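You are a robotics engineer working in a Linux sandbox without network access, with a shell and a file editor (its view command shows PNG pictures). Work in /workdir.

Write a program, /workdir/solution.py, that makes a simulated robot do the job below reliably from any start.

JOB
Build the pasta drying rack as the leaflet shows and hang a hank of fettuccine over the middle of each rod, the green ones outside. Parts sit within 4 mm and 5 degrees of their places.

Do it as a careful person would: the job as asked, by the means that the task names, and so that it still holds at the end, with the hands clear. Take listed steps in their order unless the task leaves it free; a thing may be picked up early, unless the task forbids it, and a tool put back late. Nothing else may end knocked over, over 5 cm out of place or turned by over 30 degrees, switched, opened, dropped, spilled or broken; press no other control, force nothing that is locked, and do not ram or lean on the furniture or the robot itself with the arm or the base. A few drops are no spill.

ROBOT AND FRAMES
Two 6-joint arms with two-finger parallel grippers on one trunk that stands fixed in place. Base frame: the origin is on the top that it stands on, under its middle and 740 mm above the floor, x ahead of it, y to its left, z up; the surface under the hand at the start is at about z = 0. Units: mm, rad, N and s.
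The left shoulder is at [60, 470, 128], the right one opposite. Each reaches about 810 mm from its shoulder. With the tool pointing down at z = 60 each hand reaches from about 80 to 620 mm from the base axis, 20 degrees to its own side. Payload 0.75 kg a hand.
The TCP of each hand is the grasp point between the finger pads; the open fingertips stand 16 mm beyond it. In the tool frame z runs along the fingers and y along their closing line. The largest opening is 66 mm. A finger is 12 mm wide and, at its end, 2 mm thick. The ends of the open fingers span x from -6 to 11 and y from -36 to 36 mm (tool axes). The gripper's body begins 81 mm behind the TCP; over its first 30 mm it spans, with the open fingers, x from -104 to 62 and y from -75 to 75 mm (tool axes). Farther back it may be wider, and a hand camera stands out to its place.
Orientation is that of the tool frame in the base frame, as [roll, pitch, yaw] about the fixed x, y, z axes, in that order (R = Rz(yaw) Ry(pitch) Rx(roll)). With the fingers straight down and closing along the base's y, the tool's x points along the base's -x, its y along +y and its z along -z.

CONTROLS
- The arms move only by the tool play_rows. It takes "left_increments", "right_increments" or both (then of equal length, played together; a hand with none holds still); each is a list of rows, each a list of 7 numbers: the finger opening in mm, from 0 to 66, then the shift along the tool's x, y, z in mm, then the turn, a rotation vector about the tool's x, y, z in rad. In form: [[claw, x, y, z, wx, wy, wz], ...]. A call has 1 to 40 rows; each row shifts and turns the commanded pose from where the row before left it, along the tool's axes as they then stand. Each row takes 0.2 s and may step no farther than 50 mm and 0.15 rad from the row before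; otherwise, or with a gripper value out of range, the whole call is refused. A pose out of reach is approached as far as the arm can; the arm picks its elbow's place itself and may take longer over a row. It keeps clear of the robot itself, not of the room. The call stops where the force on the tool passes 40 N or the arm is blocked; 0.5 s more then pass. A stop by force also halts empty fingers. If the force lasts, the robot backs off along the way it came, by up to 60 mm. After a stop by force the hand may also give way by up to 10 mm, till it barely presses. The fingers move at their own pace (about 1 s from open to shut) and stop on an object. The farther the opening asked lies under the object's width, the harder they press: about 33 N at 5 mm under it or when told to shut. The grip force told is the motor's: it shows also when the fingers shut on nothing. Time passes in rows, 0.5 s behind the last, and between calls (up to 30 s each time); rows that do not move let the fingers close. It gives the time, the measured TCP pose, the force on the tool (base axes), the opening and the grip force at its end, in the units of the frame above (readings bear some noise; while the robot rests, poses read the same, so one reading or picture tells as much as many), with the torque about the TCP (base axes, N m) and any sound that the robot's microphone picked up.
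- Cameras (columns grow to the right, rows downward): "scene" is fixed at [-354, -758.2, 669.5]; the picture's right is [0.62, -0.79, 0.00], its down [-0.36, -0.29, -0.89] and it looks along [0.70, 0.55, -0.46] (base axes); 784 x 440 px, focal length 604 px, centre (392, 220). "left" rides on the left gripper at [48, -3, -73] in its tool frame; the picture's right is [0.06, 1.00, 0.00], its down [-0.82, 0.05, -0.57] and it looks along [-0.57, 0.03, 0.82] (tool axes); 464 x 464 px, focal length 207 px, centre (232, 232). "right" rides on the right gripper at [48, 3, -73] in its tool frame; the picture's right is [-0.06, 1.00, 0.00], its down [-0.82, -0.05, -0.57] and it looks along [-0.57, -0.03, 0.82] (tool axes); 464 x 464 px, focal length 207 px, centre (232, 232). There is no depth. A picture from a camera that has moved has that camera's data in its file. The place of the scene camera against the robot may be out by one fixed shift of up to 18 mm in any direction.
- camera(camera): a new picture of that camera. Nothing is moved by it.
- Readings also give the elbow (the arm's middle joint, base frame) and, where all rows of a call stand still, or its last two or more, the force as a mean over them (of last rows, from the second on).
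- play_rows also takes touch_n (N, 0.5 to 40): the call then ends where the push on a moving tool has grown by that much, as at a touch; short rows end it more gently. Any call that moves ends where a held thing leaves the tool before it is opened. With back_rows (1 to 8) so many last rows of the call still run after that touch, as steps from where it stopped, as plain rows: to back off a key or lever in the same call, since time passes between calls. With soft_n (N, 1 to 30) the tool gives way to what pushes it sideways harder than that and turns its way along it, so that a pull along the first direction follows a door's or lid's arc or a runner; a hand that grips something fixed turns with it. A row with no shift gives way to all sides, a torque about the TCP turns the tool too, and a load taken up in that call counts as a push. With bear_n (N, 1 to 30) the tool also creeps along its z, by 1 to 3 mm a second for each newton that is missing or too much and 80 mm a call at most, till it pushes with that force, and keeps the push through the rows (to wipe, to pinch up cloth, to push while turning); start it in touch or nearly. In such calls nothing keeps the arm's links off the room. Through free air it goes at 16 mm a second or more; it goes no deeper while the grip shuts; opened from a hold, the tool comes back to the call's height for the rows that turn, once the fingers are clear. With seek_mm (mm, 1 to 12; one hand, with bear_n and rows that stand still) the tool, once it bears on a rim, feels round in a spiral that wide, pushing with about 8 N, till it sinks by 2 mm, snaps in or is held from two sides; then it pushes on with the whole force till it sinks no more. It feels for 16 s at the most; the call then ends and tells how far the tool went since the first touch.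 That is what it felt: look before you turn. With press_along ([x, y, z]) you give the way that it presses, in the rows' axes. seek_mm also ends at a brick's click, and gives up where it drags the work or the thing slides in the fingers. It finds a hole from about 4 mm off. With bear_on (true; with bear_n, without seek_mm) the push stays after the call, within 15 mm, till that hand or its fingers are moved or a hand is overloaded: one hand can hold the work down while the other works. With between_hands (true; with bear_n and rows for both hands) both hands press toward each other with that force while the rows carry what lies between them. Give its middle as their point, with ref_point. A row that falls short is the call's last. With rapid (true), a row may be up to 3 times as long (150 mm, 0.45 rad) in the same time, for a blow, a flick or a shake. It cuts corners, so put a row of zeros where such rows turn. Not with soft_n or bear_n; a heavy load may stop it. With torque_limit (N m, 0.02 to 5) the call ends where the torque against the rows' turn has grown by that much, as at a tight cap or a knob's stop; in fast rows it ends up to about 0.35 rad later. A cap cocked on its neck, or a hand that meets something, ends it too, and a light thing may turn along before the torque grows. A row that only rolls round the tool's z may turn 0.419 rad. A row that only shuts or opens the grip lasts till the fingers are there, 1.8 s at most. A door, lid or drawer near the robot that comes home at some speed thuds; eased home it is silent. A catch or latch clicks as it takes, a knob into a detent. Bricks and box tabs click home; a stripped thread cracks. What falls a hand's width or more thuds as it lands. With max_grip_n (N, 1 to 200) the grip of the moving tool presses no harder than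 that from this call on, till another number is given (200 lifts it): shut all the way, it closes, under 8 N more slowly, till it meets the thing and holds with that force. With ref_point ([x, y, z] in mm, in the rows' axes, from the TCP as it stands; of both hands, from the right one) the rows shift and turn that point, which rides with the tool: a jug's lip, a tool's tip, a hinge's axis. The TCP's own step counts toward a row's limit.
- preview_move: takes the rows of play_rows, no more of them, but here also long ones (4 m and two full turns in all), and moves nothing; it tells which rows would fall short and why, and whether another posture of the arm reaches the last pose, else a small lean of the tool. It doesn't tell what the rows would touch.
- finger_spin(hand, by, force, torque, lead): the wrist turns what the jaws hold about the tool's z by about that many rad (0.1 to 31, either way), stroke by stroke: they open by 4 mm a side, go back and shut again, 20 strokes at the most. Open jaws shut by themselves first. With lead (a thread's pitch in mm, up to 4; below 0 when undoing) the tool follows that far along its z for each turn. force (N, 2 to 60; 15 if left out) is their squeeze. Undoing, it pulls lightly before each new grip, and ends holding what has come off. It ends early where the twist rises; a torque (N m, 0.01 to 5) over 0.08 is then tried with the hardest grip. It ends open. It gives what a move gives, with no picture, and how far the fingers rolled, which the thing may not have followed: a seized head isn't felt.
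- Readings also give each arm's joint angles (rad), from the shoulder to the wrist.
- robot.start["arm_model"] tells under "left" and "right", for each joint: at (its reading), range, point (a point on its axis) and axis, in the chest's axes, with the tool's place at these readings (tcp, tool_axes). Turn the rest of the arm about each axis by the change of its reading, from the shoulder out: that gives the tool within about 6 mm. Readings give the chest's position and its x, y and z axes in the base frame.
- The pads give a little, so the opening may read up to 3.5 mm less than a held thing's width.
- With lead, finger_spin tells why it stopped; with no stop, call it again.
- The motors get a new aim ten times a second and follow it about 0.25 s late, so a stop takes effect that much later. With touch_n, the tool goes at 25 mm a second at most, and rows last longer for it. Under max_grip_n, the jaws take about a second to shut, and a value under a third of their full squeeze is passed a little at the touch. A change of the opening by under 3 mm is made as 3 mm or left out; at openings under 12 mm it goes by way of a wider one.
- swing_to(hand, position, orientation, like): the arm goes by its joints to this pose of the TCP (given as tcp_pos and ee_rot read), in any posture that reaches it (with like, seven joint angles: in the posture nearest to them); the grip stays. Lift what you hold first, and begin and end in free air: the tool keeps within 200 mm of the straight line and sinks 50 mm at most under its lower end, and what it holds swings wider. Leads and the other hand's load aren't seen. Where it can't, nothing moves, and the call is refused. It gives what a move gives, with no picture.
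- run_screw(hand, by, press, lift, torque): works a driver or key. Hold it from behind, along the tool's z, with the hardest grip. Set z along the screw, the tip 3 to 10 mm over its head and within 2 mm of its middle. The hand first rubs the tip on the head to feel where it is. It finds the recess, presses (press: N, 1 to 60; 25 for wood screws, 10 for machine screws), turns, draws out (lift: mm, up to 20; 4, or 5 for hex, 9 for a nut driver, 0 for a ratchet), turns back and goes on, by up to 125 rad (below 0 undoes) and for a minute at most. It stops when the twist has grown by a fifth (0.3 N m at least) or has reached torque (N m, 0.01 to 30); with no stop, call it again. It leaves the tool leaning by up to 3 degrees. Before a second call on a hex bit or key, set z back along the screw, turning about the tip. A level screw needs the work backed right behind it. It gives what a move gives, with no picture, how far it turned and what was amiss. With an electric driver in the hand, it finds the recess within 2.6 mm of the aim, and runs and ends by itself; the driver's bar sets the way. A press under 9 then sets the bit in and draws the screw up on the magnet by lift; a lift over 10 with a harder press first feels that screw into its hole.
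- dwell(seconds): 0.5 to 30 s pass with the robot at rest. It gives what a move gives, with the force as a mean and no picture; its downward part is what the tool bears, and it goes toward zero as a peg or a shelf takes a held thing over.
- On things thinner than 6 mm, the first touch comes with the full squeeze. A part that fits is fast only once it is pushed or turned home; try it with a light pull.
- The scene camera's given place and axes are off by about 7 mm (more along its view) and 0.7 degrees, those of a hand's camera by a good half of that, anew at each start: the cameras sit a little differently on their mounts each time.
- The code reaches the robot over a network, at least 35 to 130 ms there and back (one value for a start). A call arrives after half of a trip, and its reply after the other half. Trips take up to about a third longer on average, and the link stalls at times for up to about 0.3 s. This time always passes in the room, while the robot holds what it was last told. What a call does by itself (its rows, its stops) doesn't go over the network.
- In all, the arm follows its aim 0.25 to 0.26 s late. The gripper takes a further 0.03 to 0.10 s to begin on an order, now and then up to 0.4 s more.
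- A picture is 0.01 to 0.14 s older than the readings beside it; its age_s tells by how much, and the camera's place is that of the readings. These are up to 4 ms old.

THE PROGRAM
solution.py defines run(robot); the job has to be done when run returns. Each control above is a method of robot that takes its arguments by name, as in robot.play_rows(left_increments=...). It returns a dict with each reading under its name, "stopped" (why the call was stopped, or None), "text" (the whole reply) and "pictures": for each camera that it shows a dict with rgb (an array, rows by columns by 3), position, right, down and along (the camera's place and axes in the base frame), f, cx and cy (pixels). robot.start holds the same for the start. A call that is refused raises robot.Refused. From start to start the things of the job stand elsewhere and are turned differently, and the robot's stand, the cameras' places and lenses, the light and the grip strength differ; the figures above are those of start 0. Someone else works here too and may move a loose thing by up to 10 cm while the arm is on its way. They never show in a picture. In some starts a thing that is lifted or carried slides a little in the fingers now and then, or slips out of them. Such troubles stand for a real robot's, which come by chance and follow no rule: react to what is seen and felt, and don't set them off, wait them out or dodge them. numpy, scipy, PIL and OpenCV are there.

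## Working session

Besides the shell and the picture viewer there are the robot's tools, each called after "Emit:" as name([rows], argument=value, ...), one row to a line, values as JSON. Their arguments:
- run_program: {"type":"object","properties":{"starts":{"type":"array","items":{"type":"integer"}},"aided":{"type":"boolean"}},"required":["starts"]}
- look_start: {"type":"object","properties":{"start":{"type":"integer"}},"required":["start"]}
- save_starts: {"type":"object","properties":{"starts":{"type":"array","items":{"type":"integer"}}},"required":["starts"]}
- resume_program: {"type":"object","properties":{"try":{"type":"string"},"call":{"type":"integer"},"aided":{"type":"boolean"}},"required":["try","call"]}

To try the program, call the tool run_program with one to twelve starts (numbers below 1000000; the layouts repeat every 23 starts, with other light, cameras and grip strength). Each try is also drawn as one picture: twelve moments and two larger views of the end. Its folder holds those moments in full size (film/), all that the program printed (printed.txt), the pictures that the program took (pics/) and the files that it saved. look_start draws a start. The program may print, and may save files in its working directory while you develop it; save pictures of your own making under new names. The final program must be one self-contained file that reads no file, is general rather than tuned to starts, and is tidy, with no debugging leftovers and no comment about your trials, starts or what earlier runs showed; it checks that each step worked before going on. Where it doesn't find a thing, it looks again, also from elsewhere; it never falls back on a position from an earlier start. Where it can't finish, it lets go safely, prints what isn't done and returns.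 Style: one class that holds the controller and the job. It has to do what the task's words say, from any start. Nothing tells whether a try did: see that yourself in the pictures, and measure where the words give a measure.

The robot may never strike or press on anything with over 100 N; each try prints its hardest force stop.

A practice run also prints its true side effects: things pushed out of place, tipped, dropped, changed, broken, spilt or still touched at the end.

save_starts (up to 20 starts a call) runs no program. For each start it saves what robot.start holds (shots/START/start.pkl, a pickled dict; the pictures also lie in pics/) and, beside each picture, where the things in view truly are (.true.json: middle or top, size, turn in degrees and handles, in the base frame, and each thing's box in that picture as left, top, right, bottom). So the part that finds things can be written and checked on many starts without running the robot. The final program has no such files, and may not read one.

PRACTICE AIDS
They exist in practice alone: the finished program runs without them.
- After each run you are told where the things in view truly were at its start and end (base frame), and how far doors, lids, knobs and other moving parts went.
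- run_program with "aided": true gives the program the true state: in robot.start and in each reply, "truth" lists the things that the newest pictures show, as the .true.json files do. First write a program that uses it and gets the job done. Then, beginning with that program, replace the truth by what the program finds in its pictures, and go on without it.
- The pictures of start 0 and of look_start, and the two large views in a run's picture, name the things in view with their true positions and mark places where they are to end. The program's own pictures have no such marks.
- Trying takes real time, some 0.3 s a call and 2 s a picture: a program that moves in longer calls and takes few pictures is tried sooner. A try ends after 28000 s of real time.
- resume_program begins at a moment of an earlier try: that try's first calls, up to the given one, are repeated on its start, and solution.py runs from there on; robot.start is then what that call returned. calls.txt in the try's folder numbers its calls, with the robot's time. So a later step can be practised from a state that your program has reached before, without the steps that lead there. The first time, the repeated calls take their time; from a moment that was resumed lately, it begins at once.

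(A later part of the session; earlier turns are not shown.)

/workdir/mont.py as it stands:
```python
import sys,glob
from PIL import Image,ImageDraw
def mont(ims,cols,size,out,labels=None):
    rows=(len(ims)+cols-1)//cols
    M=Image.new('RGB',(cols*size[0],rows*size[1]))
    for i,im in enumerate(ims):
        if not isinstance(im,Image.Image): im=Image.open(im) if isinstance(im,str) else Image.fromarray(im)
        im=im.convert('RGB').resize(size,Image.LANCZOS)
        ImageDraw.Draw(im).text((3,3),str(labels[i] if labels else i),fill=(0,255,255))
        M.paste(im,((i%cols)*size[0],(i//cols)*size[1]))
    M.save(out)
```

Emit:
run_program(starts=[315,339,434,435,436,437])

```text
start 315: the program ran to its end; ended at 1161 s after 775 calls; force stops 0; side effects: none; picture: runs/050_start315/film.png
truly, at the start (base frame, mm): drying rack base middle [394.0, -52.0, 12.0], turned -75.0 degrees; rack post middle [417.0, 265.0, 101.0], turned -90.0 degrees; notched arm middle [327.0, -251.0, 17.0], turned -91.0 degrees; rack post middle [417.0, 170.0, 101.0], turned -90.0 degrees; notched arm middle [326.0, -311.0, 17.0], turned -91.0 degrees; drying rod middle [230.0, 245.0, 22.0], turned -90.0 degrees; spinach fettuccine hank middle [235.0, -398.0, 59.0], turned -91.0 degrees; drying rod middle [273.0, 245.0, 22.0], turned -90.0 degrees; egg fettuccine hank middle [295.0, -398.0, 59.0], turned -91.0 degrees; drying rod middle [316.0, 245.0, 22.0], turned -90.0 degrees; egg fettuccine hank middle [415.0, -400.0, 59.0], turned -91.0 degrees; drying rod middle [359.0, 245.0, 22.0], turned -90.0 degrees; spinach fettuccine hank middle [355.0, -399.0, 59.0], turned -91.0 degrees; rod tray middle [325.0, 245.0, 11.0], turned -90.0 degrees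; pasta tray middle [326.0, -339.0, 12.0], turned -91.0 degrees
truly, at the end (base frame, mm): drying rack base middle [393.0, -77.0, 12.0], turned -79.0 degrees; rack post middle [375.0, 16.0, 101.0], turned -79.0 degrees; notched arm middle [411.0, -170.0, 182.0], turned -79.0 degrees; rack post middle [411.0, -170.0, 101.0], turned -79.0 degrees; notched arm middle [375.0, 16.0, 182.0], turned 101.0 degrees; drying rod middle [314.0, -90.0, 189.0], turned -79.0 degrees; spinach fettuccine hank middle [314.0, -91.0, 143.0], turned 101.0 degrees; drying rod middle [472.0, -61.0, 189.0], turned -79.0 degrees; egg fettuccine hank middle [423.0, -72.0, 143.0], turned -79.0 degrees; drying rod middle [363.0, -82.0, 189.0], turned -79.0 degrees; egg fettuccine hank middle [363.0, -84.0, 143.0], turned -79.0 degrees; drying rod middle [423.0, -72.0, 189.0], turned -79.0 degrees; spinach fettuccine hank middle [472.0, -63.0, 143.0], turned -79.0 degrees; pasta tray middle [326.0, -339.0, 12.0], turned -91.0 degrees; leaflet middle [614.0, -384.0, 133.0], turned -90.0 degrees; rod tray middle [318.0, 191.0, 11.0], turned -81.0 degrees
plan [('lift', 'post'), ('in', 'green hank')]
45 FAULT ('lift', 'post')
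49 Trouble: the post is not seen as it was in the fingers
54 Trouble: the post is not seen as it was in the fingers
113 Trouble: the post does not go into its place
196 find rod tray
384 redo
471 adjust rod
499 adjust rod
526 adjust rod
642 FAULT ('in', 'green hank')
644 Trouble: the green hank has left the right hand
648 find green hank
659 Trouble: a green hank is not to be seen
661 find green hank
672 Trouble: a green hank is not to be seen
674 find green hank
742 adjust green hank
The rack is built and the pasta hangs on it.

start 339: the program ran to its end; ended at 1373 s after 798 calls; force stops 0; side effects: none; picture: runs/050_start339/film.png
truly, at the start (base frame, mm): drying rack base middle [350.0, -48.0, 12.0], turned 125.0 degrees; rack post middle [417.0, 265.0, 101.0], turned -90.0 degrees; notched arm middle [323.0, -250.0, 17.0], turned -91.0 degrees; rack post middle [417.0, 170.0, 101.0], turned -90.0 degrees; notched arm middle [322.0, -310.0, 17.0], turned -91.0 degrees; drying rod middle [230.0, 245.0, 22.0], turned -90.0 degrees; spinach fettuccine hank middle [231.0, -397.0, 59.0], turned -91.0 degrees; drying rod middle [273.0, 245.0, 22.0], turned -90.0 degrees; egg fettuccine hank middle [291.0, -397.0, 59.0], turned -91.0 degrees; drying rod middle [316.0, 245.0, 22.0], turned -90.0 degrees; egg fettuccine hank middle [411.0, -398.0, 59.0], turned -91.0 degrees; drying rod middle [359.0, 245.0, 22.0], turned -90.0 degrees; spinach fettuccine hank middle [351.0, -398.0, 59.0], turned -91.0 degrees; pasta tray middle [322.0, -338.0, 12.0], turned -91.0 degrees; leaflet middle [610.0, -391.0, 133.0], turned -91.0 degrees; rod tray middle [325.0, 245.0, 11.0], turned -90.0 degrees
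truly, at the end (base frame, mm): drying rack base middle [350.0, -48.0, 12.0], turned 125.0 degrees; rack post middle [401.0, -128.0, 101.0], turned -55.0 degrees; notched arm middle [398.0, -130.0, 183.0], turned 125.0 degrees; rack post middle [292.0, 27.0, 101.0], turned -145.0 degrees; notched arm middle [289.0, 25.0, 183.0], turned 125.0 degrees; drying rod middle [318.0, -71.0, 187.0], turned -55.0 degrees; spinach fettuccine hank middle [278.0, -98.0, 137.0], turned 125.0 degrees; drying rod middle [668.0, 206.0, 8.0], turned -50.0 degrees; egg fettuccine hank middle [368.0, -36.0, 145.0], turned -55.0 degrees; drying rod middle [278.0, -100.0, 184.0], turned 125.0 degrees; egg fettuccine hank middle [319.0, -71.0, 141.0], turned -55.0 degrees; drying rod middle [366.0, -35.0, 192.0], turned -55.0 degrees; spinach fettuccine hank middle [357.0, 287.0, 59.0], turned -99.0 degrees; pasta tray middle [322.0, -338.0, 12.0], turned -91.0 degrees; rod tray middle [326.0, 245.0, 11.0], turned -90.0 degrees; leaflet middle [610.0, -391.0, 133.0], turned -91.0 degrees
plan [('lift', 'post'), ('in', 'yellow hank'), ('in', 'green hank')]
41 FAULT ('lift', 'post')
275 adjust rod
304 adjust rod
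352 FAULT ('in', 'yellow hank')
354 Trouble: the yellow hank has left the right hand
358 find yellow hank
406 adjust yellow hank
452 FAULT ('in', 'green hank')
454 Trouble: the green hank has left the right hand
458 find green hank
508 adjust green hank
512 adjust green hank
532 Trouble: the left arm cannot reach its aim
  !! 543 play_rows None ['heard: thud']
549 Trouble: the rod is not where it was
552 find rod
559 Trouble: a rod is not to be seen
562 find rod
569 Trouble: the right camera cannot get a view
572 find rod
579 Trouble: the right camera cannot get a view
582 find rod
589 Trouble: the right camera cannot get a view
594 Trouble: the rod is not where it was
597 find rod
604 Trouble: a rod is not to be seen
607 find rod
614 Trouble: the right camera cannot get a view
617 find rod
624 Trouble: the right camera cannot get a view
627 find rod
634 Trouble: the right camera cannot get a view
639 Trouble: the rod is not where it was
641 find rod
648 Trouble: a rod is not to be seen
651 find rod
658 Trouble: the right camera cannot get a view
661 find rod
668 Trouble: the right camera cannot get a view
671 find rod
678 Trouble: the right camera cannot get a view
683 Trouble: the rod is not where it was
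686 find rod
693 Trouble: a rod is not to be seen
696 find rod
703 Trouble: the right camera cannot get a view
706 find rod
713 Trouble: the right camera cannot get a view
716 find rod
723 Trouble: the right camera cannot get a view
728 Trouble: the rod is not where it was
731 find rod
738 Trouble: a rod is not to be seen
741 find rod
748 Trouble: the right camera cannot get a view
751 find rod
758 Trouble: the right camera cannot get a view
761 find rod
768 Trouble: the right camera cannot get a view
773 Trouble: the rod is not where it was
775 find rod
782 Trouble: a rod is not to be seen
785 setdown green hank
Not done: a rod is no longer seen in its place; a green hank is not placed; a green hank is not quite in its place.

start 434: the program ran to its end; ended at 771 s after 471 calls; force stops 0; side effects: none; picture: runs/050_start434/film.png
truly, at the start (base frame, mm): drying rack base middle [293.0, -132.0, 12.0], turned 17.0 degrees; rack post middle [417.0, 165.0, 101.0], turned -90.0 degrees; notched arm middle [339.0, -337.0, 17.0], turned -94.0 degrees; rack post middle [417.0, 70.0, 101.0], turned -90.0 degrees; notched arm middle [335.0, -397.0, 17.0], turned -94.0 degrees; drying rod middle [230.0, 145.0, 22.0], turned -90.0 degrees; spinach fettuccine hank middle [238.0, -478.0, 59.0], turned -94.0 degrees; drying rod middle [273.0, 145.0, 22.0], turned -90.0 degrees; egg fettuccine hank middle [298.0, -483.0, 59.0], turned -94.0 degrees; drying rod middle [316.0, 145.0, 22.0], turned -90.0 degrees; egg fettuccine hank middle [418.0, -492.0, 59.0], turned -94.0 degrees; drying rod middle [359.0, 145.0, 22.0], turned -90.0 degrees; spinach fettuccine hank middle [358.0, -487.0, 59.0], turned -94.0 degrees; pasta tray middle [332.0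, -425.0, 12.0], turned -94.0 degrees; rod tray middle [325.0, 145.0, 11.0], turned -90.0 degrees; leaflet middle [613.0, -468.0, 133.0], turned -89.0 degrees
truly, at the end (base frame, mm): drying rack base middle [293.0, -132.0, 12.0], turned 17.0 degrees; rack post middle [384.0, -104.0, 101.0], turned -73.0 degrees; notched arm middle [384.0, -104.0, 182.0], turned 17.0 degrees; rack post middle [202.0, -159.0, 101.0], turned -73.0 degrees; notched arm middle [203.0, -159.0, 182.0], turned 17.0 degrees; drying rod middle [315.0, -208.0, 189.0], turned -163.0 degrees; spinach fettuccine hank middle [315.0, -208.0, 143.0], turned 17.0 degrees; drying rod middle [300.0, -160.0, 189.0], turned -163.0 degrees; egg fettuccine hank middle [285.0, -102.0, 143.0], turned -163.0 degrees; drying rod middle [270.0, -55.0, 189.0], turned 17.0 degrees; egg fettuccine hank middle [300.0, -160.0, 143.0], turned 17.0 degrees; drying rod middle [284.0, -102.0, 189.0], turned -163.0 degrees; spinach fettuccine hank middle [270.0, -55.0, 143.0], turned 17.0 degrees; pasta tray middle [332.0, -425.0, 12.0], turned -94.0 degrees; leaflet middle [613.0, -468.0, 133.0], turned -89.0 degrees; rod tray middle [325.0, 144.0, 11.0], turned -90.0 degrees
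plan [('hover', 'rod'), ('in', 'yellow hank')]
173 FAULT ('hover', 'rod')
175 Trouble: the rod has left the left hand
179 find rod
269 adjust rod
314 FAULT ('in', 'yellow hank')
  !! 315 play_rows None ['heard: thud']
316 Trouble: the yellow hank has left the right hand
320 find yellow hank
368 adjust yellow hank
The rack is built and the pasta hangs on it.

start 435: the program ran to its end; ended at 773 s after 454 calls; force stops 0; side effects: none; picture: runs/050_start435/film.png
truly, at the start (base frame, mm): drying rack base middle [309.0, -86.0, 12.0], turned -1.0 degrees; rack post middle [420.0, 270.0, 101.0], turned -91.0 degrees; notched arm middle [334.0, -229.0, 17.0], turned -95.0 degrees; rack post middle [418.0, 175.0, 101.0], turned -91.0 degrees; notched arm middle [329.0, -289.0, 17.0], turned -95.0 degrees; drying rod middle [233.0, 253.0, 22.0], turned -91.0 degrees; spinach fettuccine hank middle [233.0, -370.0, 59.0], turned -95.0 degrees; drying rod middle [276.0, 253.0, 22.0], turned -91.0 degrees; egg fettuccine hank middle [292.0, -375.0, 59.0], turned -95.0 degrees; drying rod middle [319.0, 252.0, 22.0], turned -91.0 degrees; egg fettuccine hank middle [412.0, -384.0, 59.0], turned -95.0 degrees; drying rod middle [362.0, 251.0, 22.0], turned -91.0 degrees; spinach fettuccine hank middle [352.0, -379.0, 59.0], turned -95.0 degrees; rod tray middle [328.0, 251.0, 11.0], turned -91.0 degrees; pasta tray middle [327.0, -317.0, 12.0], turned -95.0 degrees; leaflet middle [610.0, -380.0, 133.0], turned -90.0 degrees
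truly, at the end (base frame, mm): drying rack base middle [309.0, -87.0, 12.0], turned -1.0 degrees; rack post middle [404.0, -88.0, 101.0], turned -91.0 degrees; notched arm middle [214.0, -85.0, 182.0], turned -1.0 degrees; rack post middle [214.0, -85.0, 101.0], turned -91.0 degrees; notched arm middle [404.0, -88.0, 182.0], turned -1.0 degrees; drying rod middle [308.0, -117.0, 189.0], turned 179.0 degrees; spinach fettuccine hank middle [309.0, -166.0, 143.0], turned 179.0 degrees; drying rod middle [310.0, -7.0, 189.0], turned -1.0 degrees; egg fettuccine hank middle [308.0, -117.0, 143.0], turned 179.0 degrees; drying rod middle [311.0, -57.0, 189.0], turned 179.0 degrees; egg fettuccine hank middle [312.0, -57.0, 143.0], turned 179.0 degrees; drying rod middle [308.0, -166.0, 189.0], turned -1.0 degrees; spinach fettuccine hank middle [311.0, -7.0, 143.0], turned 179.0 degrees; pasta tray middle [327.0, -317.0, 12.0], turned -95.0 degrees; rod tray middle [327.0, 252.0, 11.0], turned -91.0 degrees; leaflet middle [610.0, -380.0, 133.0], turned -90.0 degrees
plan [('in', 'yellow hank'), ('lift', 'bar')]
104 FAULT ('lift', 'bar')
106 Trouble: the bar has left the right hand
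110 find bar
295 FAULT ('in', 'yellow hank')
297 Trouble: the yellow hank has left the right hand
301 find yellow hank
350 adjust yellow hank
The rack is built and the pasta hangs on it.

start 436: the program ran to its end; ended at 798 s after 439 calls; force stops 0; side effects: none; picture: runs/050_start436/film.png
truly, at the start (base frame, mm): drying rack base middle [249.0, -69.0, 12.0], turned -13.0 degrees; rack post middle [429.0, 271.0, 101.0], turned -88.0 degrees; notched arm middle [336.0, -261.0, 17.0], turned -95.0 degrees; rack post middle [433.0, 176.0, 101.0], turned -88.0 degrees; notched arm middle [331.0, -321.0, 17.0], turned -95.0 degrees; drying rod middle [243.0, 244.0, 22.0], turned -88.0 degrees; spinach fettuccine hank middle [233.0, -400.0, 59.0], turned -95.0 degrees; drying rod middle [286.0, 245.0, 22.0], turned -88.0 degrees; egg fettuccine hank middle [293.0, -405.0, 59.0], turned -95.0 degrees; drying rod middle [329.0, 247.0, 22.0], turned -88.0 degrees; egg fettuccine hank middle [412.0, -416.0, 59.0], turned -95.0 degrees; drying rod middle [372.0, 249.0, 22.0], turned -88.0 degrees; spinach fettuccine hank middle [353.0, -411.0, 59.0], turned -95.0 degrees; leaflet middle [612.0, -373.0, 133.0], turned -91.0 degrees; pasta tray middle [328.0, -348.0, 12.0], turned -95.0 degrees; rod tray middle [338.0, 248.0, 11.0], turned -88.0 degrees
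truly, at the end (base frame, mm): drying rack base middle [249.0, -69.0, 12.0], turned -13.0 degrees; rack post middle [342.0, -91.0, 101.0], turned -103.0 degrees; notched arm middle [157.0, -49.0, 182.0], turned -13.0 degrees; rack post middle [157.0, -49.0, 101.0], turned -103.0 degrees; notched arm middle [342.0, -91.0, 182.0], turned -13.0 degrees; drying rod middle [268.0, 8.0, 189.0], turned 167.0 degrees; spinach fettuccine hank middle [268.0, 8.0, 143.0], turned -13.0 degrees; drying rod middle [232.0, -148.0, 189.0], turned -13.0 degrees; egg fettuccine hank middle [255.0, -40.0, 143.0], turned 167.0 degrees; drying rod middle [257.0, -40.0, 189.0], turned 167.0 degrees; egg fettuccine hank middle [241.0, -99.0, 143.0], turned -13.0 degrees; drying rod middle [242.0, -99.0, 189.0], turned 167.0 degrees; pasta tray middle [328.0, -348.0, 12.0], turned -95.0 degrees; rod tray middle [338.0, 248.0, 11.0], turned -88.0 degrees; leaflet middle [612.0, -373.0, 133.0], turned -91.0 degrees
plan [('in', 'yellow hank'), ('lift', 'bar')]
107 FAULT ('lift', 'bar')
109 Trouble: the bar has left the right hand
113 find bar
304 FAULT ('in', 'yellow hank')
306 Trouble: the yellow hank has left the right hand
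310 find yellow hank
The rack is built and the pasta hangs on it.

start 437: the program ran to its end; ended at 986 s after 551 calls; force stops 0; side effects: none; picture: runs/050_start437/film.png
truly, at the start (base frame, mm): drying rack base middle [363.0, -72.0, 12.0], turned 164.0 degrees; rack post middle [425.0, 217.0, 101.0], turned -91.0 degrees; notched arm middle [333.0, -289.0, 17.0], turned -95.0 degrees; rack post middle [424.0, 122.0, 101.0], turned -91.0 degrees; notched arm middle [327.0, -349.0, 17.0], turned -95.0 degrees; drying rod middle [238.0, 199.0, 22.0], turned -91.0 degrees; spinach fettuccine hank middle [229.0, -428.0, 59.0], turned -96.0 degrees; drying rod middle [281.0, 198.0, 22.0], turned -91.0 degrees; egg fettuccine hank middle [289.0, -434.0, 59.0], turned -95.0 degrees; drying rod middle [324.0, 198.0, 22.0], turned -91.0 degrees; egg fettuccine hank middle [408.0, -445.0, 59.0], turned -95.0 degrees; drying rod middle [367.0, 197.0, 22.0], turned -91.0 degrees; spinach fettuccine hank middle [349.0, -439.0, 59.0], turned -95.0 degrees; pasta tray middle [324.0, -377.0, 12.0], turned -95.0 degrees; rod tray middle [333.0, 198.0, 11.0], turned -91.0 degrees; leaflet middle [616.0, -462.0, 133.0], turned -89.0 degrees
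truly, at the end (base frame, mm): drying rack base middle [338.0, -142.0, 12.0], turned 157.0 degrees; rack post middle [251.0, -104.0, 101.0], turned -23.0 degrees; notched arm middle [251.0, -104.0, 182.0], turned -23.0 degrees; rack post middle [425.0, -180.0, 101.0], turned 157.0 degrees; notched arm middle [425.0, -180.0, 182.0], turned -23.0 degrees; drying rod middle [369.0, -68.0, 189.0], turned -23.0 degrees; spinach fettuccine hank middle [370.0, -68.0, 143.0], turned -23.0 degrees; drying rod middle [348.0, -113.0, 189.0], turned 157.0 degrees; egg fettuccine hank middle [327.0, -169.0, 143.0], turned -23.0 degrees; drying rod middle [307.0, -216.0, 189.0], turned -23.0 degrees; egg fettuccine hank middle [348.0, -113.0, 143.0], turned -23.0 degrees; drying rod middle [325.0, -168.0, 189.0], turned -23.0 degrees; spinach fettuccine hank middle [306.0, -215.0, 143.0], turned 156.0 degrees; pasta tray middle [324.0, -377.0, 12.0], turned -95.0 degrees; leaflet middle [616.0, -462.0, 133.0], turned -89.0 degrees
plan [('lift', 'post'), ('in', 'yellow hank'), ('in', 'green hank')]
45 FAULT ('lift', 'post')
49 Trouble: the post is not seen as it was in the fingers
54 Trouble: the post is not seen as it was in the fingers
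59 Trouble: the base is not where it was
62 find base
93 Trouble: the post is not where it was
95 find rod tray
321 redo
366 FAULT ('in', 'yellow hank')
368 Trouble: the yellow hank has left the right hand
372 find yellow hank
  !! 392 play_rows stopped in row 18 (right hand): the held thing left the tool; the commanded pose is now the measured one []
392 Trouble: the right arm was stopped: stopped in row 18 (right hand): the held thing left the tool; the commanded pose is now the measured one
396 find yellow hank
464 FAULT ('in', 'green hank')
  !! 465 play_rows None ['heard: thud']
466 Trouble: the green hank has left the right hand
470 find green hank
520 adjust green hank
The rack is built and the pasta hangs on it.
```

```bash
cd /workdir && cat solution.py | head -5 && ls -d runs/05* && rm -rf src_050 && cp -r src src_050 && awk '$1>=500 && $1<=549' runs/050_start339/log.txt | cut -c1-200; echo; awk '$1>=41 && $1<=62' runs/050_start437/log.txt | cut -c1-170
```

```text
import sys;sys.path.insert(0,'/workdir')
from dev import *
Y_,G_='yellow hank','green hank'
Slipper.plans=[[('lift','post'),('in',Y_),('in',G_)],[('in',Y_),('lift','bar')],[('lift','post'),('in',G_)],[('hover','rod'),('in',Y_)]]
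def run(robot): guarded(Slipper(robot),full)
runs/050_start315
runs/050_start339
runs/050_start434
runs/050_start435
runs/050_start436
runs/050_start437
502   look r ro90/41 ro90/47 ba87/50 gr93/63 gr95/13 ye97/47 ye82/38
503   look l ba100/30 ro89/23 pa97/13 ro89/74 ro86/42 ro100/61 ro82/48 ba85/84 ba92/169 po88/19 po100/12 gr93/29 ye90/30
503 END [ 0.   0.3 -0.6  0.5 -0.2  0.6] (284,-99,142 y126 t1)
506   look r ba96/32 le99/20 ro99/34 pa100/14 ro88/81 ro96/30 ro91/93 ro78/57 ba86/125 ba77/104 po81/30 po86/26 gr98/32 gr97/18 ye98/21 ye100/34
508   look r ba100/30 ro81/69 ro91/50 ro90/62 ro89/57 ba85/121 ba86/83 po70/21 po93/15 gr96/47 gr92/23 ye95/28 ye92/32
508 ADJUST [4.2 2.8 0.9 0.1 0.1 0.3]
508 INSPECT [ 0.3 -1.4 -0.6  1.7 -0.2  0.5] [0.8 0.1 0.6 0.9 0.2 0.1] [-0.4  0.2  0.4  0.1  0.1  0. ] [-1.   0.5  0.5  0.7 -0.   0.1] [-1.1  1.1  0.4 -0.1 -0.1  0.4] [-0.8  0.6 -0.2  0.5 -0.2  0.9] [4
510   look r ba100/28 le100/40 ro84/76 ro95/33 ro87/97 ro94/50 ba87/125 ba83/109 po85/30 po85/29 gr100/28 ye100/16 ye97/21
512   look r ro76/66 ro75/59 ro83/52 ro80/66 ba81/123 ba90/68 po84/13 po100/17 gr94/43 gr94/24 ye98/33 ye96/47
512 ADJUST [ 4.3  2.3  0.6 -0.1  0.1  0.6]
512 PICK green hank l w22 l14 c2.2+3.3 at [411.  -2. 141.] t 837.6 cpu 168
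514   look l ba89/46 ro80/65 ro93/42 ba81/40 ba88/31 gr80/60 ye84/30 ye91/44
516   look l ro87/47 ro98/30 ba93/39 gr80/70 ye77/38 ye95/21
522   look l le99/54 ro88/39 ro94/18 ba97/29 gr*92/51 ye86/37
522 held 21.6 [-1.1  1.1 -1.3  2.9  2.  -0.1]
524   look r ro93/57 ro82/90 ba78/74 ba81/45 po98/12 gr*94/30 ye92/48
525   at [-0.5  0.6  5.1] miss [-0.5  0.6 -0.4] F [-5.  8. -3.]
526   look l le93/46 ro86/39 ro99/16 ba98/30 gr*89/54 ye83/42
527   look r ro91/55 ro83/89 ba79/74 ba81/43 po100/12 gr*95/29 ye95/42
528   at [-0.3  0.7  4.9] miss [-0.1 -0.6 -0.1] F [-6.  8. -2.]
529   at [ 0.  -0.4 -0.5] miss [ 0.  -0.4 -2. ] F [ 12. -19.   5.]
530   look l le95/47 ro90/43 ro97/15 ba98/32 gr*90/51 ye90/41
531   look r ro92/54 ro87/90 ba80/72 ba88/36 po100/12 gr*94/26 ye92/41
532 TROUBLE the left arm cannot reach its aim
534 PICK green hank l w22 l44 c1.0+2.0 at [415.  -5. 142.] t 861.5 cpu 171
536   look l ro87/59 ro94/31 ba93/27 ba87/137 gr96/30 ye97/43 ye87/40
538   look l ro97/43 ro100/21 ba86/26 ba78/63 gr100/31 ye91/55 ye100/13
542   look l ro90/15 ro93/14 ba82/56 gr*76/75 ye89/56 ye100/16
542 held 20.7 [ 1.2 -0.2 -0.5 -0.8 -1.  -0.4]
542 INSERT l w22 l45 c1.0+2.7 at [414.  -5. 142.] swing [0. 0.]
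544   look l ro42/16 ro62/13 ba78/98 po61/21 gr*95/73 ye58/18
546   look r le100/68 ro16/91 ro83/64 ba87/114 ba92/39 gr*99/63 ye76/30
547   at [ -0.6  -0.4 119.8] miss [-0.6 -0.4 -0.2] F [-7. 11. -7.]
548   look l ro59/14 ba81/88 po64/15 gr*89/74 ye49/24 ye58/12
549   look r le100/69 ro77/67 ba87/108 ba89/41 gr*100/64 ye82/30 ro15/85
549 TROUBLE the rod is not where it was

41   look r ro59/31 ro88/32 ro89/49 ro92/73 ro92/74 po93/127
45   look r ro100/20 ro89/24 ro86/33 ro80/46 ro87/51 po*95/121
45 held 21.1 [ 0.8 -0.2  0.1  0.7 -0.9  0.4]
45 FAULT ('lift', 'post')
47 INSERT r w22 l61 c0.1+0.0 at [450. -96. 101.] swing [0. 0.]
49 TROUBLE the post is not seen as it was in the fingers
52 INSERT r w22 l61 c0.1+0.0 at [450. -96. 101.] swing [0. 0.]
54 TROUBLE the post is not seen as it was in the fingers
57 INSERT r w22 l16 c0.1+0.0 at [450. -96. 101.] swing [0. 0.]
59   look r ba32/81 ro36/31 ro53/22 ro66/28 ro46/25 ro45/20 po*83/112
59 TROUBLE the base is not where it was
62 FIND base (359,-70,12 y-16 t0)
```

```bash
cd /workdir && awk '$1>=41 && $1<=125' runs/050_start315/log.txt | cut -c1-150 | grep -v '  at ' | head -50; cat raw.py
```

```text
45   look r ro80/16 ro73/24 ro77/29 ro85/30 po*91/105
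45 held 21.1 [ 0.4 -0.4  5.6  0.6  0.5 -0.2]
45 FAULT ('lift', 'post')
47 INSERT r w22 l75 c0.1+0.0 at [ 420. -145.  101.] swing [0. 0.]
49 TROUBLE the post is not seen as it was in the fingers
52 INSERT r w22 l75 c0.1+0.0 at [ 420. -145.  101.] swing [0. 0.]
54 TROUBLE the post is not seen as it was in the fingers
57 INSERT r w22 l22 c0.1+0.0 at [ 420. -145.  101.] swing [0. 0.]
59   look r ba76/95 po*90/117
61   look l ba78/54 le90/62 pa78/22 ba83/72 ba87/48 po*94/114 gr91/12 gr89/21 ye86/21
63   look r ba54/135 po*88/117
64   look l ba75/50 le94/63 pa80/23 ba91/62 ba90/46 po*92/105 gr88/12 gr87/13 ye84/21
72   look r ba58/125 po*90/119
73   look l ba77/52 le91/65 pa79/24 ba90/60 ba87/48 po*97/106 ye87/21 ye75/15
80   look r ba48/134 po*95/122
81   look l le94/64 pa76/25 ba89/63 ba85/48 po*92/108 gr85/13 ye82/21 ba76/55
89   look r ba46/150 po*86/124
90   look l le92/63 pa88/25 ba90/60 ba87/43 po*93/118 ye89/21 ye83/15 ba78/54
97   look r ba74/97 po*95/118
98   look l ba76/53 le94/63 pa91/23 ba91/63 ba82/47 po*95/104 gr83/14 ye86/21
106   look r ba84/81 po*88/117
107   look l ba75/52 le95/63 pa95/22 ba86/62 ba91/43 po*95/114 ye83/20 ye95/15
113 TROUBLE the post does not go into its place
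116 INSERT r w22 l28 c0.1+0.0 at [ 414. -162.  101.] swing [0. 0.]
118   look r ba74/91 po*94/121
120   look l ba81/54 le90/69 pa90/27 ba86/85 ba84/50 po*94/120 ye85/22 ye75/15
122   look r ba84/95 po*97/121
123   look l ba83/47 le90/70 pa94/27 ba84/65 ba91/47 po*93/115 ye88/21 ye94/15
import sys,glob
from mont import mont
run=sys.argv[1];a,b=map(int,sys.argv[2:4]);step=int(sys.argv[4]) if len(sys.argv)>4 else 1
L=[l.split() for l in open(f'runs/{run}/calls.txt')]
cams=[int(l[0]) for l in L if l[-1]=='camera']
fs=[f for f in sorted(glob.glob(f'runs/{run}/pics/*.png'),key=lambda f:int(f.split('/')[-1].split('_')[0])) if '/000_' not in f]
print(len(cams),len(fs));cams=cams[-len(fs):]
sel=[(f,n) for f,n in zip(fs,cams) if a<=n<=b][::step]
W=int(sys.argv[5]) if len(sys.argv)>5 else 8;mont([f for f,n in sel],W,(1920//W,)*2,'v/a.jpg',[f'{n}{f[-8]}' for f,n in sel])
```

```bash
cd /workdir && ls && cat final.sh build.sh && wc -l src/*.py && cat src/g_job.py
```

```text
__pycache__
bb.py
bench.py
build.sh
cal0.pkl
cal0.py
cal1.pkl
cal1.py
cal2.py
col.pkl
col.py
col2.py
col3.pkl
col3.py
col4.py
counter
crop.py
dev.py
dev_021.py
ds.py
ds0.pkl
ds1.pkl
ds2.py
dsf.pkl
e1.py
e2.py
e3.py
e4.py
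e5.py
e6.py
ed.py
endst.py
exp_full021.py
exp_job.py
exp_post.py
ext.py
final.sh
fing.pkl
fing.py
fr.py
fr2.py
gb.py
gb2.py
hb.py
hb0.pkl
hb1.pkl
hb2.py
hk.py
hq.py
ih.py
jd.py
kin.py
kin0.py
lay.py
lay2.py
lb.pkl
lb.py
lb2.py
lb3.py
log2.txt
lq.py
mo.py
mont.py
mv.py
mv2.py
mv3.py
o1.txt
o2.txt
p.py
p1.txt
p120.pkl
p2.txt
pics
plan0.py
rack.py
raw.py
rb.pkl
rb.py
rb.sh
reach.py
replay.py
rf.py
rh.py
rp.py
rp2.py
rpw
runs
rv.py
s1.py
s2.py
s3.py
s4.py
s5.py
s6.py
s7.py
s8.py
shape.py
shots
sim0.py
sl.py
snap.py
solution.py
solution_028.py
solution_036.py
solution_039.py
solution_045.py
solution_dev.py
src
src_021
src_027
src_030
src_031
src_032
src_033
src_034
src_037
src_039
src_045
src_050
st.py
start0
summ.py
t.py
t1.py
t2.py
tb.pkl
tb.py
v
vis0.py
vw.py
cd /workdir && sh build.sh && { cat rack.py; printf '\n\ndef run(robot):\n    RackBuilder(robot).run()\n'; } > solution.py && python3 -c "import solution"
cd /workdir && cat src/*.py > rack.py; python3 -c "import rack"
   254 src/a_geom.py
   246 src/b_arm.py
   160 src/c_vision.py
   355 src/c_xsearch.py
   531 src/d_core.py
   202 src/e_find.py
   207 src/f_plan.py
   396 src/g_job.py
  2351 total

    # ------------------------------------------------------------ picking up

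    @staticmethod
    def confirm(part, least):
        """Makes sure that the last picture showed a part where it was expected."""
        if part.lost or (part.quality is not None and part.quality < least - 0.08 * part.failures):
            part.lost = True
            part.searches %= 4
            part.failures += 1
            raise Trouble(f"the {part.kind} is not where it was")

    def pick(self, stance):
        hand, part, grip, lift = stance.hand, stance.part, stance.grip, stance.part.lift
        part.bad_grips.append((hand, grip))
        self.make_way(hand, stance.postures)
        hand.claw, hand.grip, hand.shifts = grip.opening, grip, 0
        self.go(hand, stance.postures[1])
        self.look(hand)
        self.confirm(part, 0.5)
        self.glide(hand, self.where(part) @ grip.tool @ shift(-22 * Z))
        self.look(hand)
        self.confirm(part, 0.5)
        self.settle(hand, self.where(part) @ grip.tool, 1.5)
        self.set_fingers(hand, 0.0, max_grip_n=FITS[part.kind].grip)
        if not self.grips(hand):
            part.lost = True
            raise Trouble(f"the fingers have missed the {part.kind}")
        part.origin = T = self.where(part)
        self.reset(part, T, spread(T, 1.2, 0.8, 2, 2), hand)
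        self.glide(hand, shift(lift * Z) @ self.tool(hand), 12)
        part.bad_grips.pop()
        self.look(hand)

    def fetch(self, seat):
        """Picks up a part for a seat, in a grip that suits the seat or else a stop on the way."""
        parts, solids = self.candidates(seat.kind)
        picks = self.picks(parts)
        places = self.places(self.choices(seat.kind), seat, solids)
        plan = self.cheapest(picks, places) or self.detour(picks, seat, solids)
        if plan is None:
            picks = self.picks(parts, makeshifts=True)
            plan = self.detour(picks, seat, solids) or self.any_stop(picks, seat.kind, solids)
        if plan is None:
            for part in parts:
                part.lost = True
            raise Trouble(f"no grip takes a {seat.kind} to its place")
        self.pick(plan.pick)

    # ------------------------------------------------------------ putting in place

    def aim(self, place, height):
        """The pose of a part on its way into its seat."""
        return over(place.seat.kind, self.seat_pose(place.seat), height, place.swing)

    def carry(self, hand, T, pace=14.0, free=True, points=None):
        """Glides with the load to pose T; gives how far its tips, or other points that matter more,
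        are then from there, in the axes of T."""
        points = FITS[hand.load.kind].tips if points is None else points
        hand.focus = points.mean(0)
        self.glide(hand, T @ inverse(hand.load.pose), pace, free)
        return apply(inverse(T) @ self.where(hand.load), points) - points

    def look_both(self, hand, watched):
        self.look(hand)
        if watched:
            self.look(self.other(hand))

    def bring(self, place):
        """Carries the part over its seat."""
        self.make_way(place.hand, place.postures)
        self.go(place.hand, place.postures[2])
        self.look(place.hand)
        for support in place.seat.supports:
            self.confirm(support.part, 0.6)

    def watch(self, place):
        """Turns the other hand's camera on a seat, for a hank across its rod; tells whether it has a view."""
        hand, other, fit, T = place.hand, self.other(place.hand), FITS[place.seat.kind], self.seat_pose(place.seat)
        if place.seat.kind.endswith("hank"):
            beside = T[:3, 0] * (1 if T[:3, 0] @ self.tool(hand)[:3, 2] > 0 else -1)
            targets = apply(T, np.array([60 * Z])) + 50 * beside
        else:
            mouth = apply(T, fit.tips) + fit.depth * Z
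            targets, beside = np.vstack([mouth + 4 * Z, mouth + 30 * Z]), self.camera(hand)[:3, 3] - mouth[0]
        q = self.viewpoint(other, targets, self.swept_balls(hand, place.postures, place.grip.opening), beside)
        other.claw = 66.0
        if q is None or not self.travel(other, q):
            return False
        self.look(other)
        return True

    def hover(self, place, T, watched):
        self.carry(place.hand, T)
        self.look_both(place.hand, watched)
        for support in place.seat.supports:
            self.confirm(support.part, 0.5)

    def enter_straight(self, place, watched, attempt):
        """Lines the part up just over its seat and lowers it; tells whether it has entered."""
        hand, fit = place.hand, FITS[place.seat.kind]
        aside = shift(self.random.normal(size=3) * [1, 1, 0] * fit.play * (attempt > 2))
        self.hover(place, self.aim(place, fit.depth + 12), watched)
        for height in (6, 4, 3, 2.5, 2):
            miss = self.carry(hand, aside @ self.aim(place, fit.depth + height))
            if norm(miss[:, :2], axis=1).max() < fit.play and height < 5:
                break
        return self.carry(hand, aside @ self.aim(place, fit.depth - 7), 6, free=False)[:, 2].max() < 3.3

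    def enter_tilted(self, place, watched, attempt):
        """A post fits too tightly to be aimed in. So it is tilted, set down with its low corner inside
        the hole, slid into the hole's corner and stood upright. Tells whether it has entered."""
        hand, fit = place.hand, FITS["post"]

        def tilted(way, angle, aside, height):
            foot = self.aim(place, fit.depth + height) @ shift(fit.tips[0] + aside * way)
            return foot @ motion(np.r_[0 * Z, np.cross(Z, way) * angle * DEG]) @ shift(-fit.tips[0])

        def effort(way):
            q = solve(hand.shoulder, tilted(way, 7, 0, 10) @ inverse(hand.load.pose))
            return np.inf if q is None else strain(q) + 0.3 * attempt * self.random.random()

        way = min((rot_z(turn * DEG)[:, 0] for turn in (45, 135, 225, 315)), key=effort)
        self.hover(place, tilted(way, 7, -3.5, 12), watched)
        for height in (7, 6, 5):
            if norm(self.carry(hand, tilted(way, 7, -3.5, height))[0, :2]) < 1.2:
                break
        for step in ((7, -3.5, -3), (7, 5, -4), (3, 4, -7)):
            self.carry(hand, tilted(way, *step), 6, free=False)
        return self.carry(hand, tilted(way, 0, 1.5, -9), 6, free=False)[0, 2] < 4.5

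    def off_middle(self, place):
        """How far along its rod, or along the rack, a held part is from its aim."""
        pivot = apply(self.where(place.hand.load), FITS[place.seat.kind].pivot)
        return abs(apply(inverse(self.seat_pose(place.seat)), pivot)[0])

    def centre(self, place, heights, tolerance):
        """Corrects a loose-fitting part's place along the rack, once at each height at the most."""
        for height in heights:
            self.carry(place.hand, self.aim(place, height), points=FITS[place.seat.kind].pivot[None])
            if self.off_middle(place) < tolerance:
                break

    def ease_home(self, place, start, watched, short=3.0):
        """Lowers a part that has entered its seat, centring a loose-fitting one by sight;
        tells whether it has come within `short` of its end."""
        hand, fit = place.hand, FITS[place.seat.kind]
        end, loose = place.grip.drop + fit.end, fit.play > 1
        for height in np.linspace(start, end + 4, int(start / 30) + 2)[1:]:
            self.carry(hand, self.aim(place, height), free=False)
        if loose:
            self.look_both(hand, watched)
            self.centre(place, end + np.array([3.5, 3, 2.5, 2]), 0.6)
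        self.carry(hand, self.aim(place, end), 8, free=False)
        self.jostle()
        self.look_both(hand, watched)
        above = apply(self.where(hand.load), fit.tips) - apply(self.aim(place, max(end, 0)), fit.tips)
        if above[:, 2].max() >= short:
            return False
        if loose and self.off_middle(place) > 1.2:
            self.centre(place, [end + 0.5] * 4, 0.8)
        return True

    def lower(self, place):
        """Lowers the part into its seat; where it lands beside the opening, it is lifted and lined up again.
        The other camera helps, with a rod only at the second try; tells whether it has.
        A rod that sticks in its notches a second time is left to sink by itself."""
        fit, watched, rod = FITS[place.seat.kind], False, place.seat.kind == "rod"
        enter = self.enter_tilted if place.seat.kind == "post" else self.enter_straight
        for attempt in range(6):
            if attempt == rod:
                watched = self.watch(place)
            short = 7 if rod and attempt else 3
            if enter(place, watched, attempt) and self.ease_home(place, fit.depth - 7, watched, short):
                return watched
            self.jostle()
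        raise Trouble(f"the {place.seat.kind} does not go into its place")

    def release(self, hand, T, ground):
        """Opens the hand, takes the part to rest at pose T, and backs off."""
        part = hand.load
        self.set_fingers(hand, hand.grip.opening)
        self.reset(part, T, spread(T, 2, 2, 1.5, 2), ground=ground)
        self.glide(hand, self.tool(hand) @ shift(-BACK_OFF * Z))

    def leave_seated(self, hand, seat, watched):
        part = hand.load
        self.release(hand, self.seat_pose(seat), self.base)
        self.lodge(part, seat, seat is self.target)
        self.jostle()
        self.look_both(hand, watched)
        self.confirm(part, 0.5)

    def insert(self, place):
        part = place.hand.load
        part.pose = part.pose @ inverse(place.twin)
        self.transform(part.slot, adjoint(place.twin), 0)
        self.bring(place)
        self.leave_seated(place.hand, place.seat, self.lower(place))

    def adjust(self, seat):
        """Grips a seated part that is off its place and slides it there, if a hand can reach it."""
        seat.part.lift = 4
        stance = min(self.picks([seat.part]), key=lambda stance: stance.cost + self.crowding(stance), default=None)
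        if stance and np.isfinite(stance.crowding):
            self.target = seat
            self.pick(stance)
            stance.seat, stance.swing = seat, np.zeros(2)
            watched = self.watch(stance)
            self.ease_home(stance, 6, watched)
            self.leave_seated(stance.hand, seat, watched)

    def set_down(self, place):
        hand = place.hand
        self.make_way(hand, place.postures)
        self.go(hand, place.postures[2])
        self.look(hand)
        for height in (12, 4, -2):
            self.carry(hand, shift(height * Z) @ place.pose, 10, free=height > 0)
        self.release(hand, place.pose, self.ground_at(place.pose))
        self.look(hand)

    def as_held(self, hand):
        """The stance in which a hand really holds its load."""
        grip = Record(**{**vars(hand.grip), "tool": inverse(hand.load.pose), "least": -1.5})
        return Record(hand=hand, grip=grip, pose=self.where(hand.load), cost=0, crowding=0)

    def deliver(self, hand, seat):
        """Takes a hand's load to its seat, or to a stop if the grip does not suit the seat."""
        held, solids = self.as_held(hand), self.solids(but=[hand.load])
        places = self.places([(hand, held.grip)], seat, solids)
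        plan = self.cheapest([held], places) or self.detour([held], seat, solids)
        if plan is None:
            self.put_aside(hand)
        elif plan.place.seat:
            self.insert(plan.place)
        else:
            self.set_down(plan.place)

    def put_aside(self, hand):
        """Sets a hand's load down on any free spot, or as near to the table as the hand gets with it."""
        part = hand.load
        for above in (0, 10, 20, 35):
            plan = self.any_stop([self.as_held(hand)], part.kind, self.solids(but=[part]), above)
            if plan:
                self.set_down(plan.place)
                part.lost = above > 0
                return
        raise Trouble(f"there is no place to set the {part.kind} down")

    def let_down(self, hand):
        """Lowers a load that has no free spot onto whatever lies under it, and lets go."""
        gap, T = self.clearance_now(hand), self.tool(hand)
        while (q := solve(hand.shoulder, shift(-3 * Z) @ T)) is not None and gap(q) > 0:
            T = shift(-3 * Z) @ T
        self.glide(hand, T, 10, free=False)
        self.release(hand, self.where(hand.load), None)

    # ------------------------------------------------------------ checking and going on

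    def error_of(self, seat):
        """How far a part is from its place, as seen from the base and from the parts under it.
        A degree counts as 0.65 mm."""
        goal, home, T = self.seat_pose(seat), self.base.pose @ seat.home, self.where(seat.part)
        error = apply(inverse(goal), T[:3, 3])
        if FITS[seat.kind].play > 1:
            error[0] = abs(error[0]) + abs(apply(inverse(goal), home[:3, 3])[0])
        return max(norm(error), 0.65 * turn_between(seat.kind, goal, T) / DEG)

    def bears_part(self, seat):
        return any(other.part and support is seat for other in self.seats() for support in other.supports)

    def sits_well(self, seat):
        return self.error_of(seat) < (3.1 if self.bears_part(seat) else 2.6)

    def inspect(self, hand, seats):
        """Looks at seated parts from two sides, and has the first that sits badly put right."""
        views, middle = [], np.mean([self.seat_pose(seat)[:3, 3] for seat in seats], axis=0)
        for _ in range(2):
            self.overlook(hand, middle, 170, views, self.base.pose[:3, 0])
        for seat in seats:
            if self.sits_well(seat) or seat.redone == 3:
                seat.part.checked, seat.error = True, self.error_of(seat)
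                continue
            seat.redone += 1
            across = apply(inverse(self.seat_pose(seat)), self.where(seat.part)[:3, 3])[1:]
            slid = seat.kind == "rod" and norm(across) < 2 and seat.redone < 3
            if seat.kind.endswith("hank") or self.bears_part(seat) or slid:
                self.adjust(seat)
            else:
                seat.part.seat = seat.part = None
            return

    def due_for_inspection(self):
        """The parts of the finished steps that are not yet checked, and with them all that may have slid since."""
        finished = sum(takewhile(lambda step: all(seat.part for seat in step), self.steps), [])
        if all(seat.part.checked for seat in finished):
            return []
        return [seat for seat in finished if not seat.part.checked or FITS[seat.kind].play > 1]

    def open_seats(self):
        """The seats that are left in the first step that isn't done."""
        return next(filter(None, ([seat for seat in step if seat.part is None] for step in self.steps)), [])

    def advance(self):
        """Does the next thing that the job needs; tells whether it is complete."""
        loaded = next((hand for hand in self.hands if hand.load), None)
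        for part in self.parts:
            part.lost = part.lost or (part.doubts > (0 if part.kind == "leaflet" else 2) and not part.holder)
        lost = [part for part in self.parts
                if part.lost and part.searches < 4 and (not loaded or part is self.base or part.seat)]
        seats, due = self.open_seats(), self.due_for_inspection()
        if lost:
            self.find(max(lost, key=lambda part: part.shape.girth))
        elif loaded and (loaded.shifts >= 3 or not any(seat is self.target for seat in seats)):
            self.put_aside(loaded)
        elif loaded:
            self.deliver(loaded, self.target)
            if self.target.part and not self.sits_well(self.target):
                self.inspect(loaded, [self.target])
        elif due:
            self.inspect(min(self.hands, key=lambda hand: norm(hand.shoulder - self.base.pose[:3, 3])), due)
        elif seats:
            if not any(seat is self.target for seat in seats):
                self.target = self.choose_seat(seats)
            self.fetch(self.target)
        return not (lost or loaded or due or seats)

    def note_fall(self, part):
        """Takes in that a part has slipped out of the fingers. Just over the place where it was
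        picked up, it has most likely fallen back."""
        T, ground = self.where(part), None
        if norm((T - part.origin)[:2, 3]) < 25:
            T, ground = part.origin, self.ground_at(part.origin)
        self.reset(part, T, spread(T, 3, 3, 3, 3), ground=ground)
        part.lost = True

    def recover(self):
        """After trouble: finds out what the hands still hold, and takes them out of the work."""
        self.floor = 0.0
        for hand in self.hands:
            if hand.load:
                self.read(self.robot.dwell(seconds=1.0))
                if not self.grips(hand):
                    self.note_fall(hand.load)
            if not hand.load and not hand.claw:
                self.set_fingers(hand, hand.grip.opening)
            self.withdraw(hand, self.tool(hand)[2, 3] + 40)
        self.jostle()

    def attempt(self, action, *arguments):
        """Runs a step and gives its result, or prints why it failed and gives None."""
        try:
            return action(*arguments) or False
        except (Trouble, self.robot.Refused, np.linalg.LinAlgError) as trouble:
            print(f"Trouble: {trouble}")
            return None

    def work(self):
        """Works through the steps for as long as there is headway."""
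        most = 0
        while self.patience > 0:
            complete = self.attempt(self.advance)
            if complete:
                return
            if complete is None:
                self.attempt(self.recover)
            filled = sum(seat.part is not None for seat in self.seats())
            most, self.patience = max(most, filled), PATIENCE if filled > most else self.patience - 1

    def free_hand(self, hand):
        """Has a hand set its load down safely, if it still holds one."""
        for action in (self.put_aside, self.put_aside, self.put_aside, self.let_down):
            if hand.load and self.attempt(action, hand) is None:
                self.attempt(self.recover)

    def report(self):
        """Prints what is not done, if anything."""
        left = [] if self.steps else ["the parts were not found, and nothing has been built"]
        for seat in self.seats():
            if seat.part is None:
                left.append(f"a {seat.kind} is not placed")
            elif seat.part.lost:
                left.append(f"a {seat.kind} is no longer seen in its place")
            elif (seat.error if seat.part.checked else self.error_of(seat)) >= 4:
                left.append(f"a {seat.kind} is not quite in its place")
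        print("Not done: " + "; ".join(left) + "." if left else "The rack is built and the pasta hangs on it.")

    def run(self):
        if any(self.attempt(self.survey, missing) is not None for missing in (2, 2, 3, 3)):
            self.work()
        for hand in self.hands:
            self.free_hand(hand)
        for hand in self.hands:
            self.attempt(self.park, hand)
        self.report()
```

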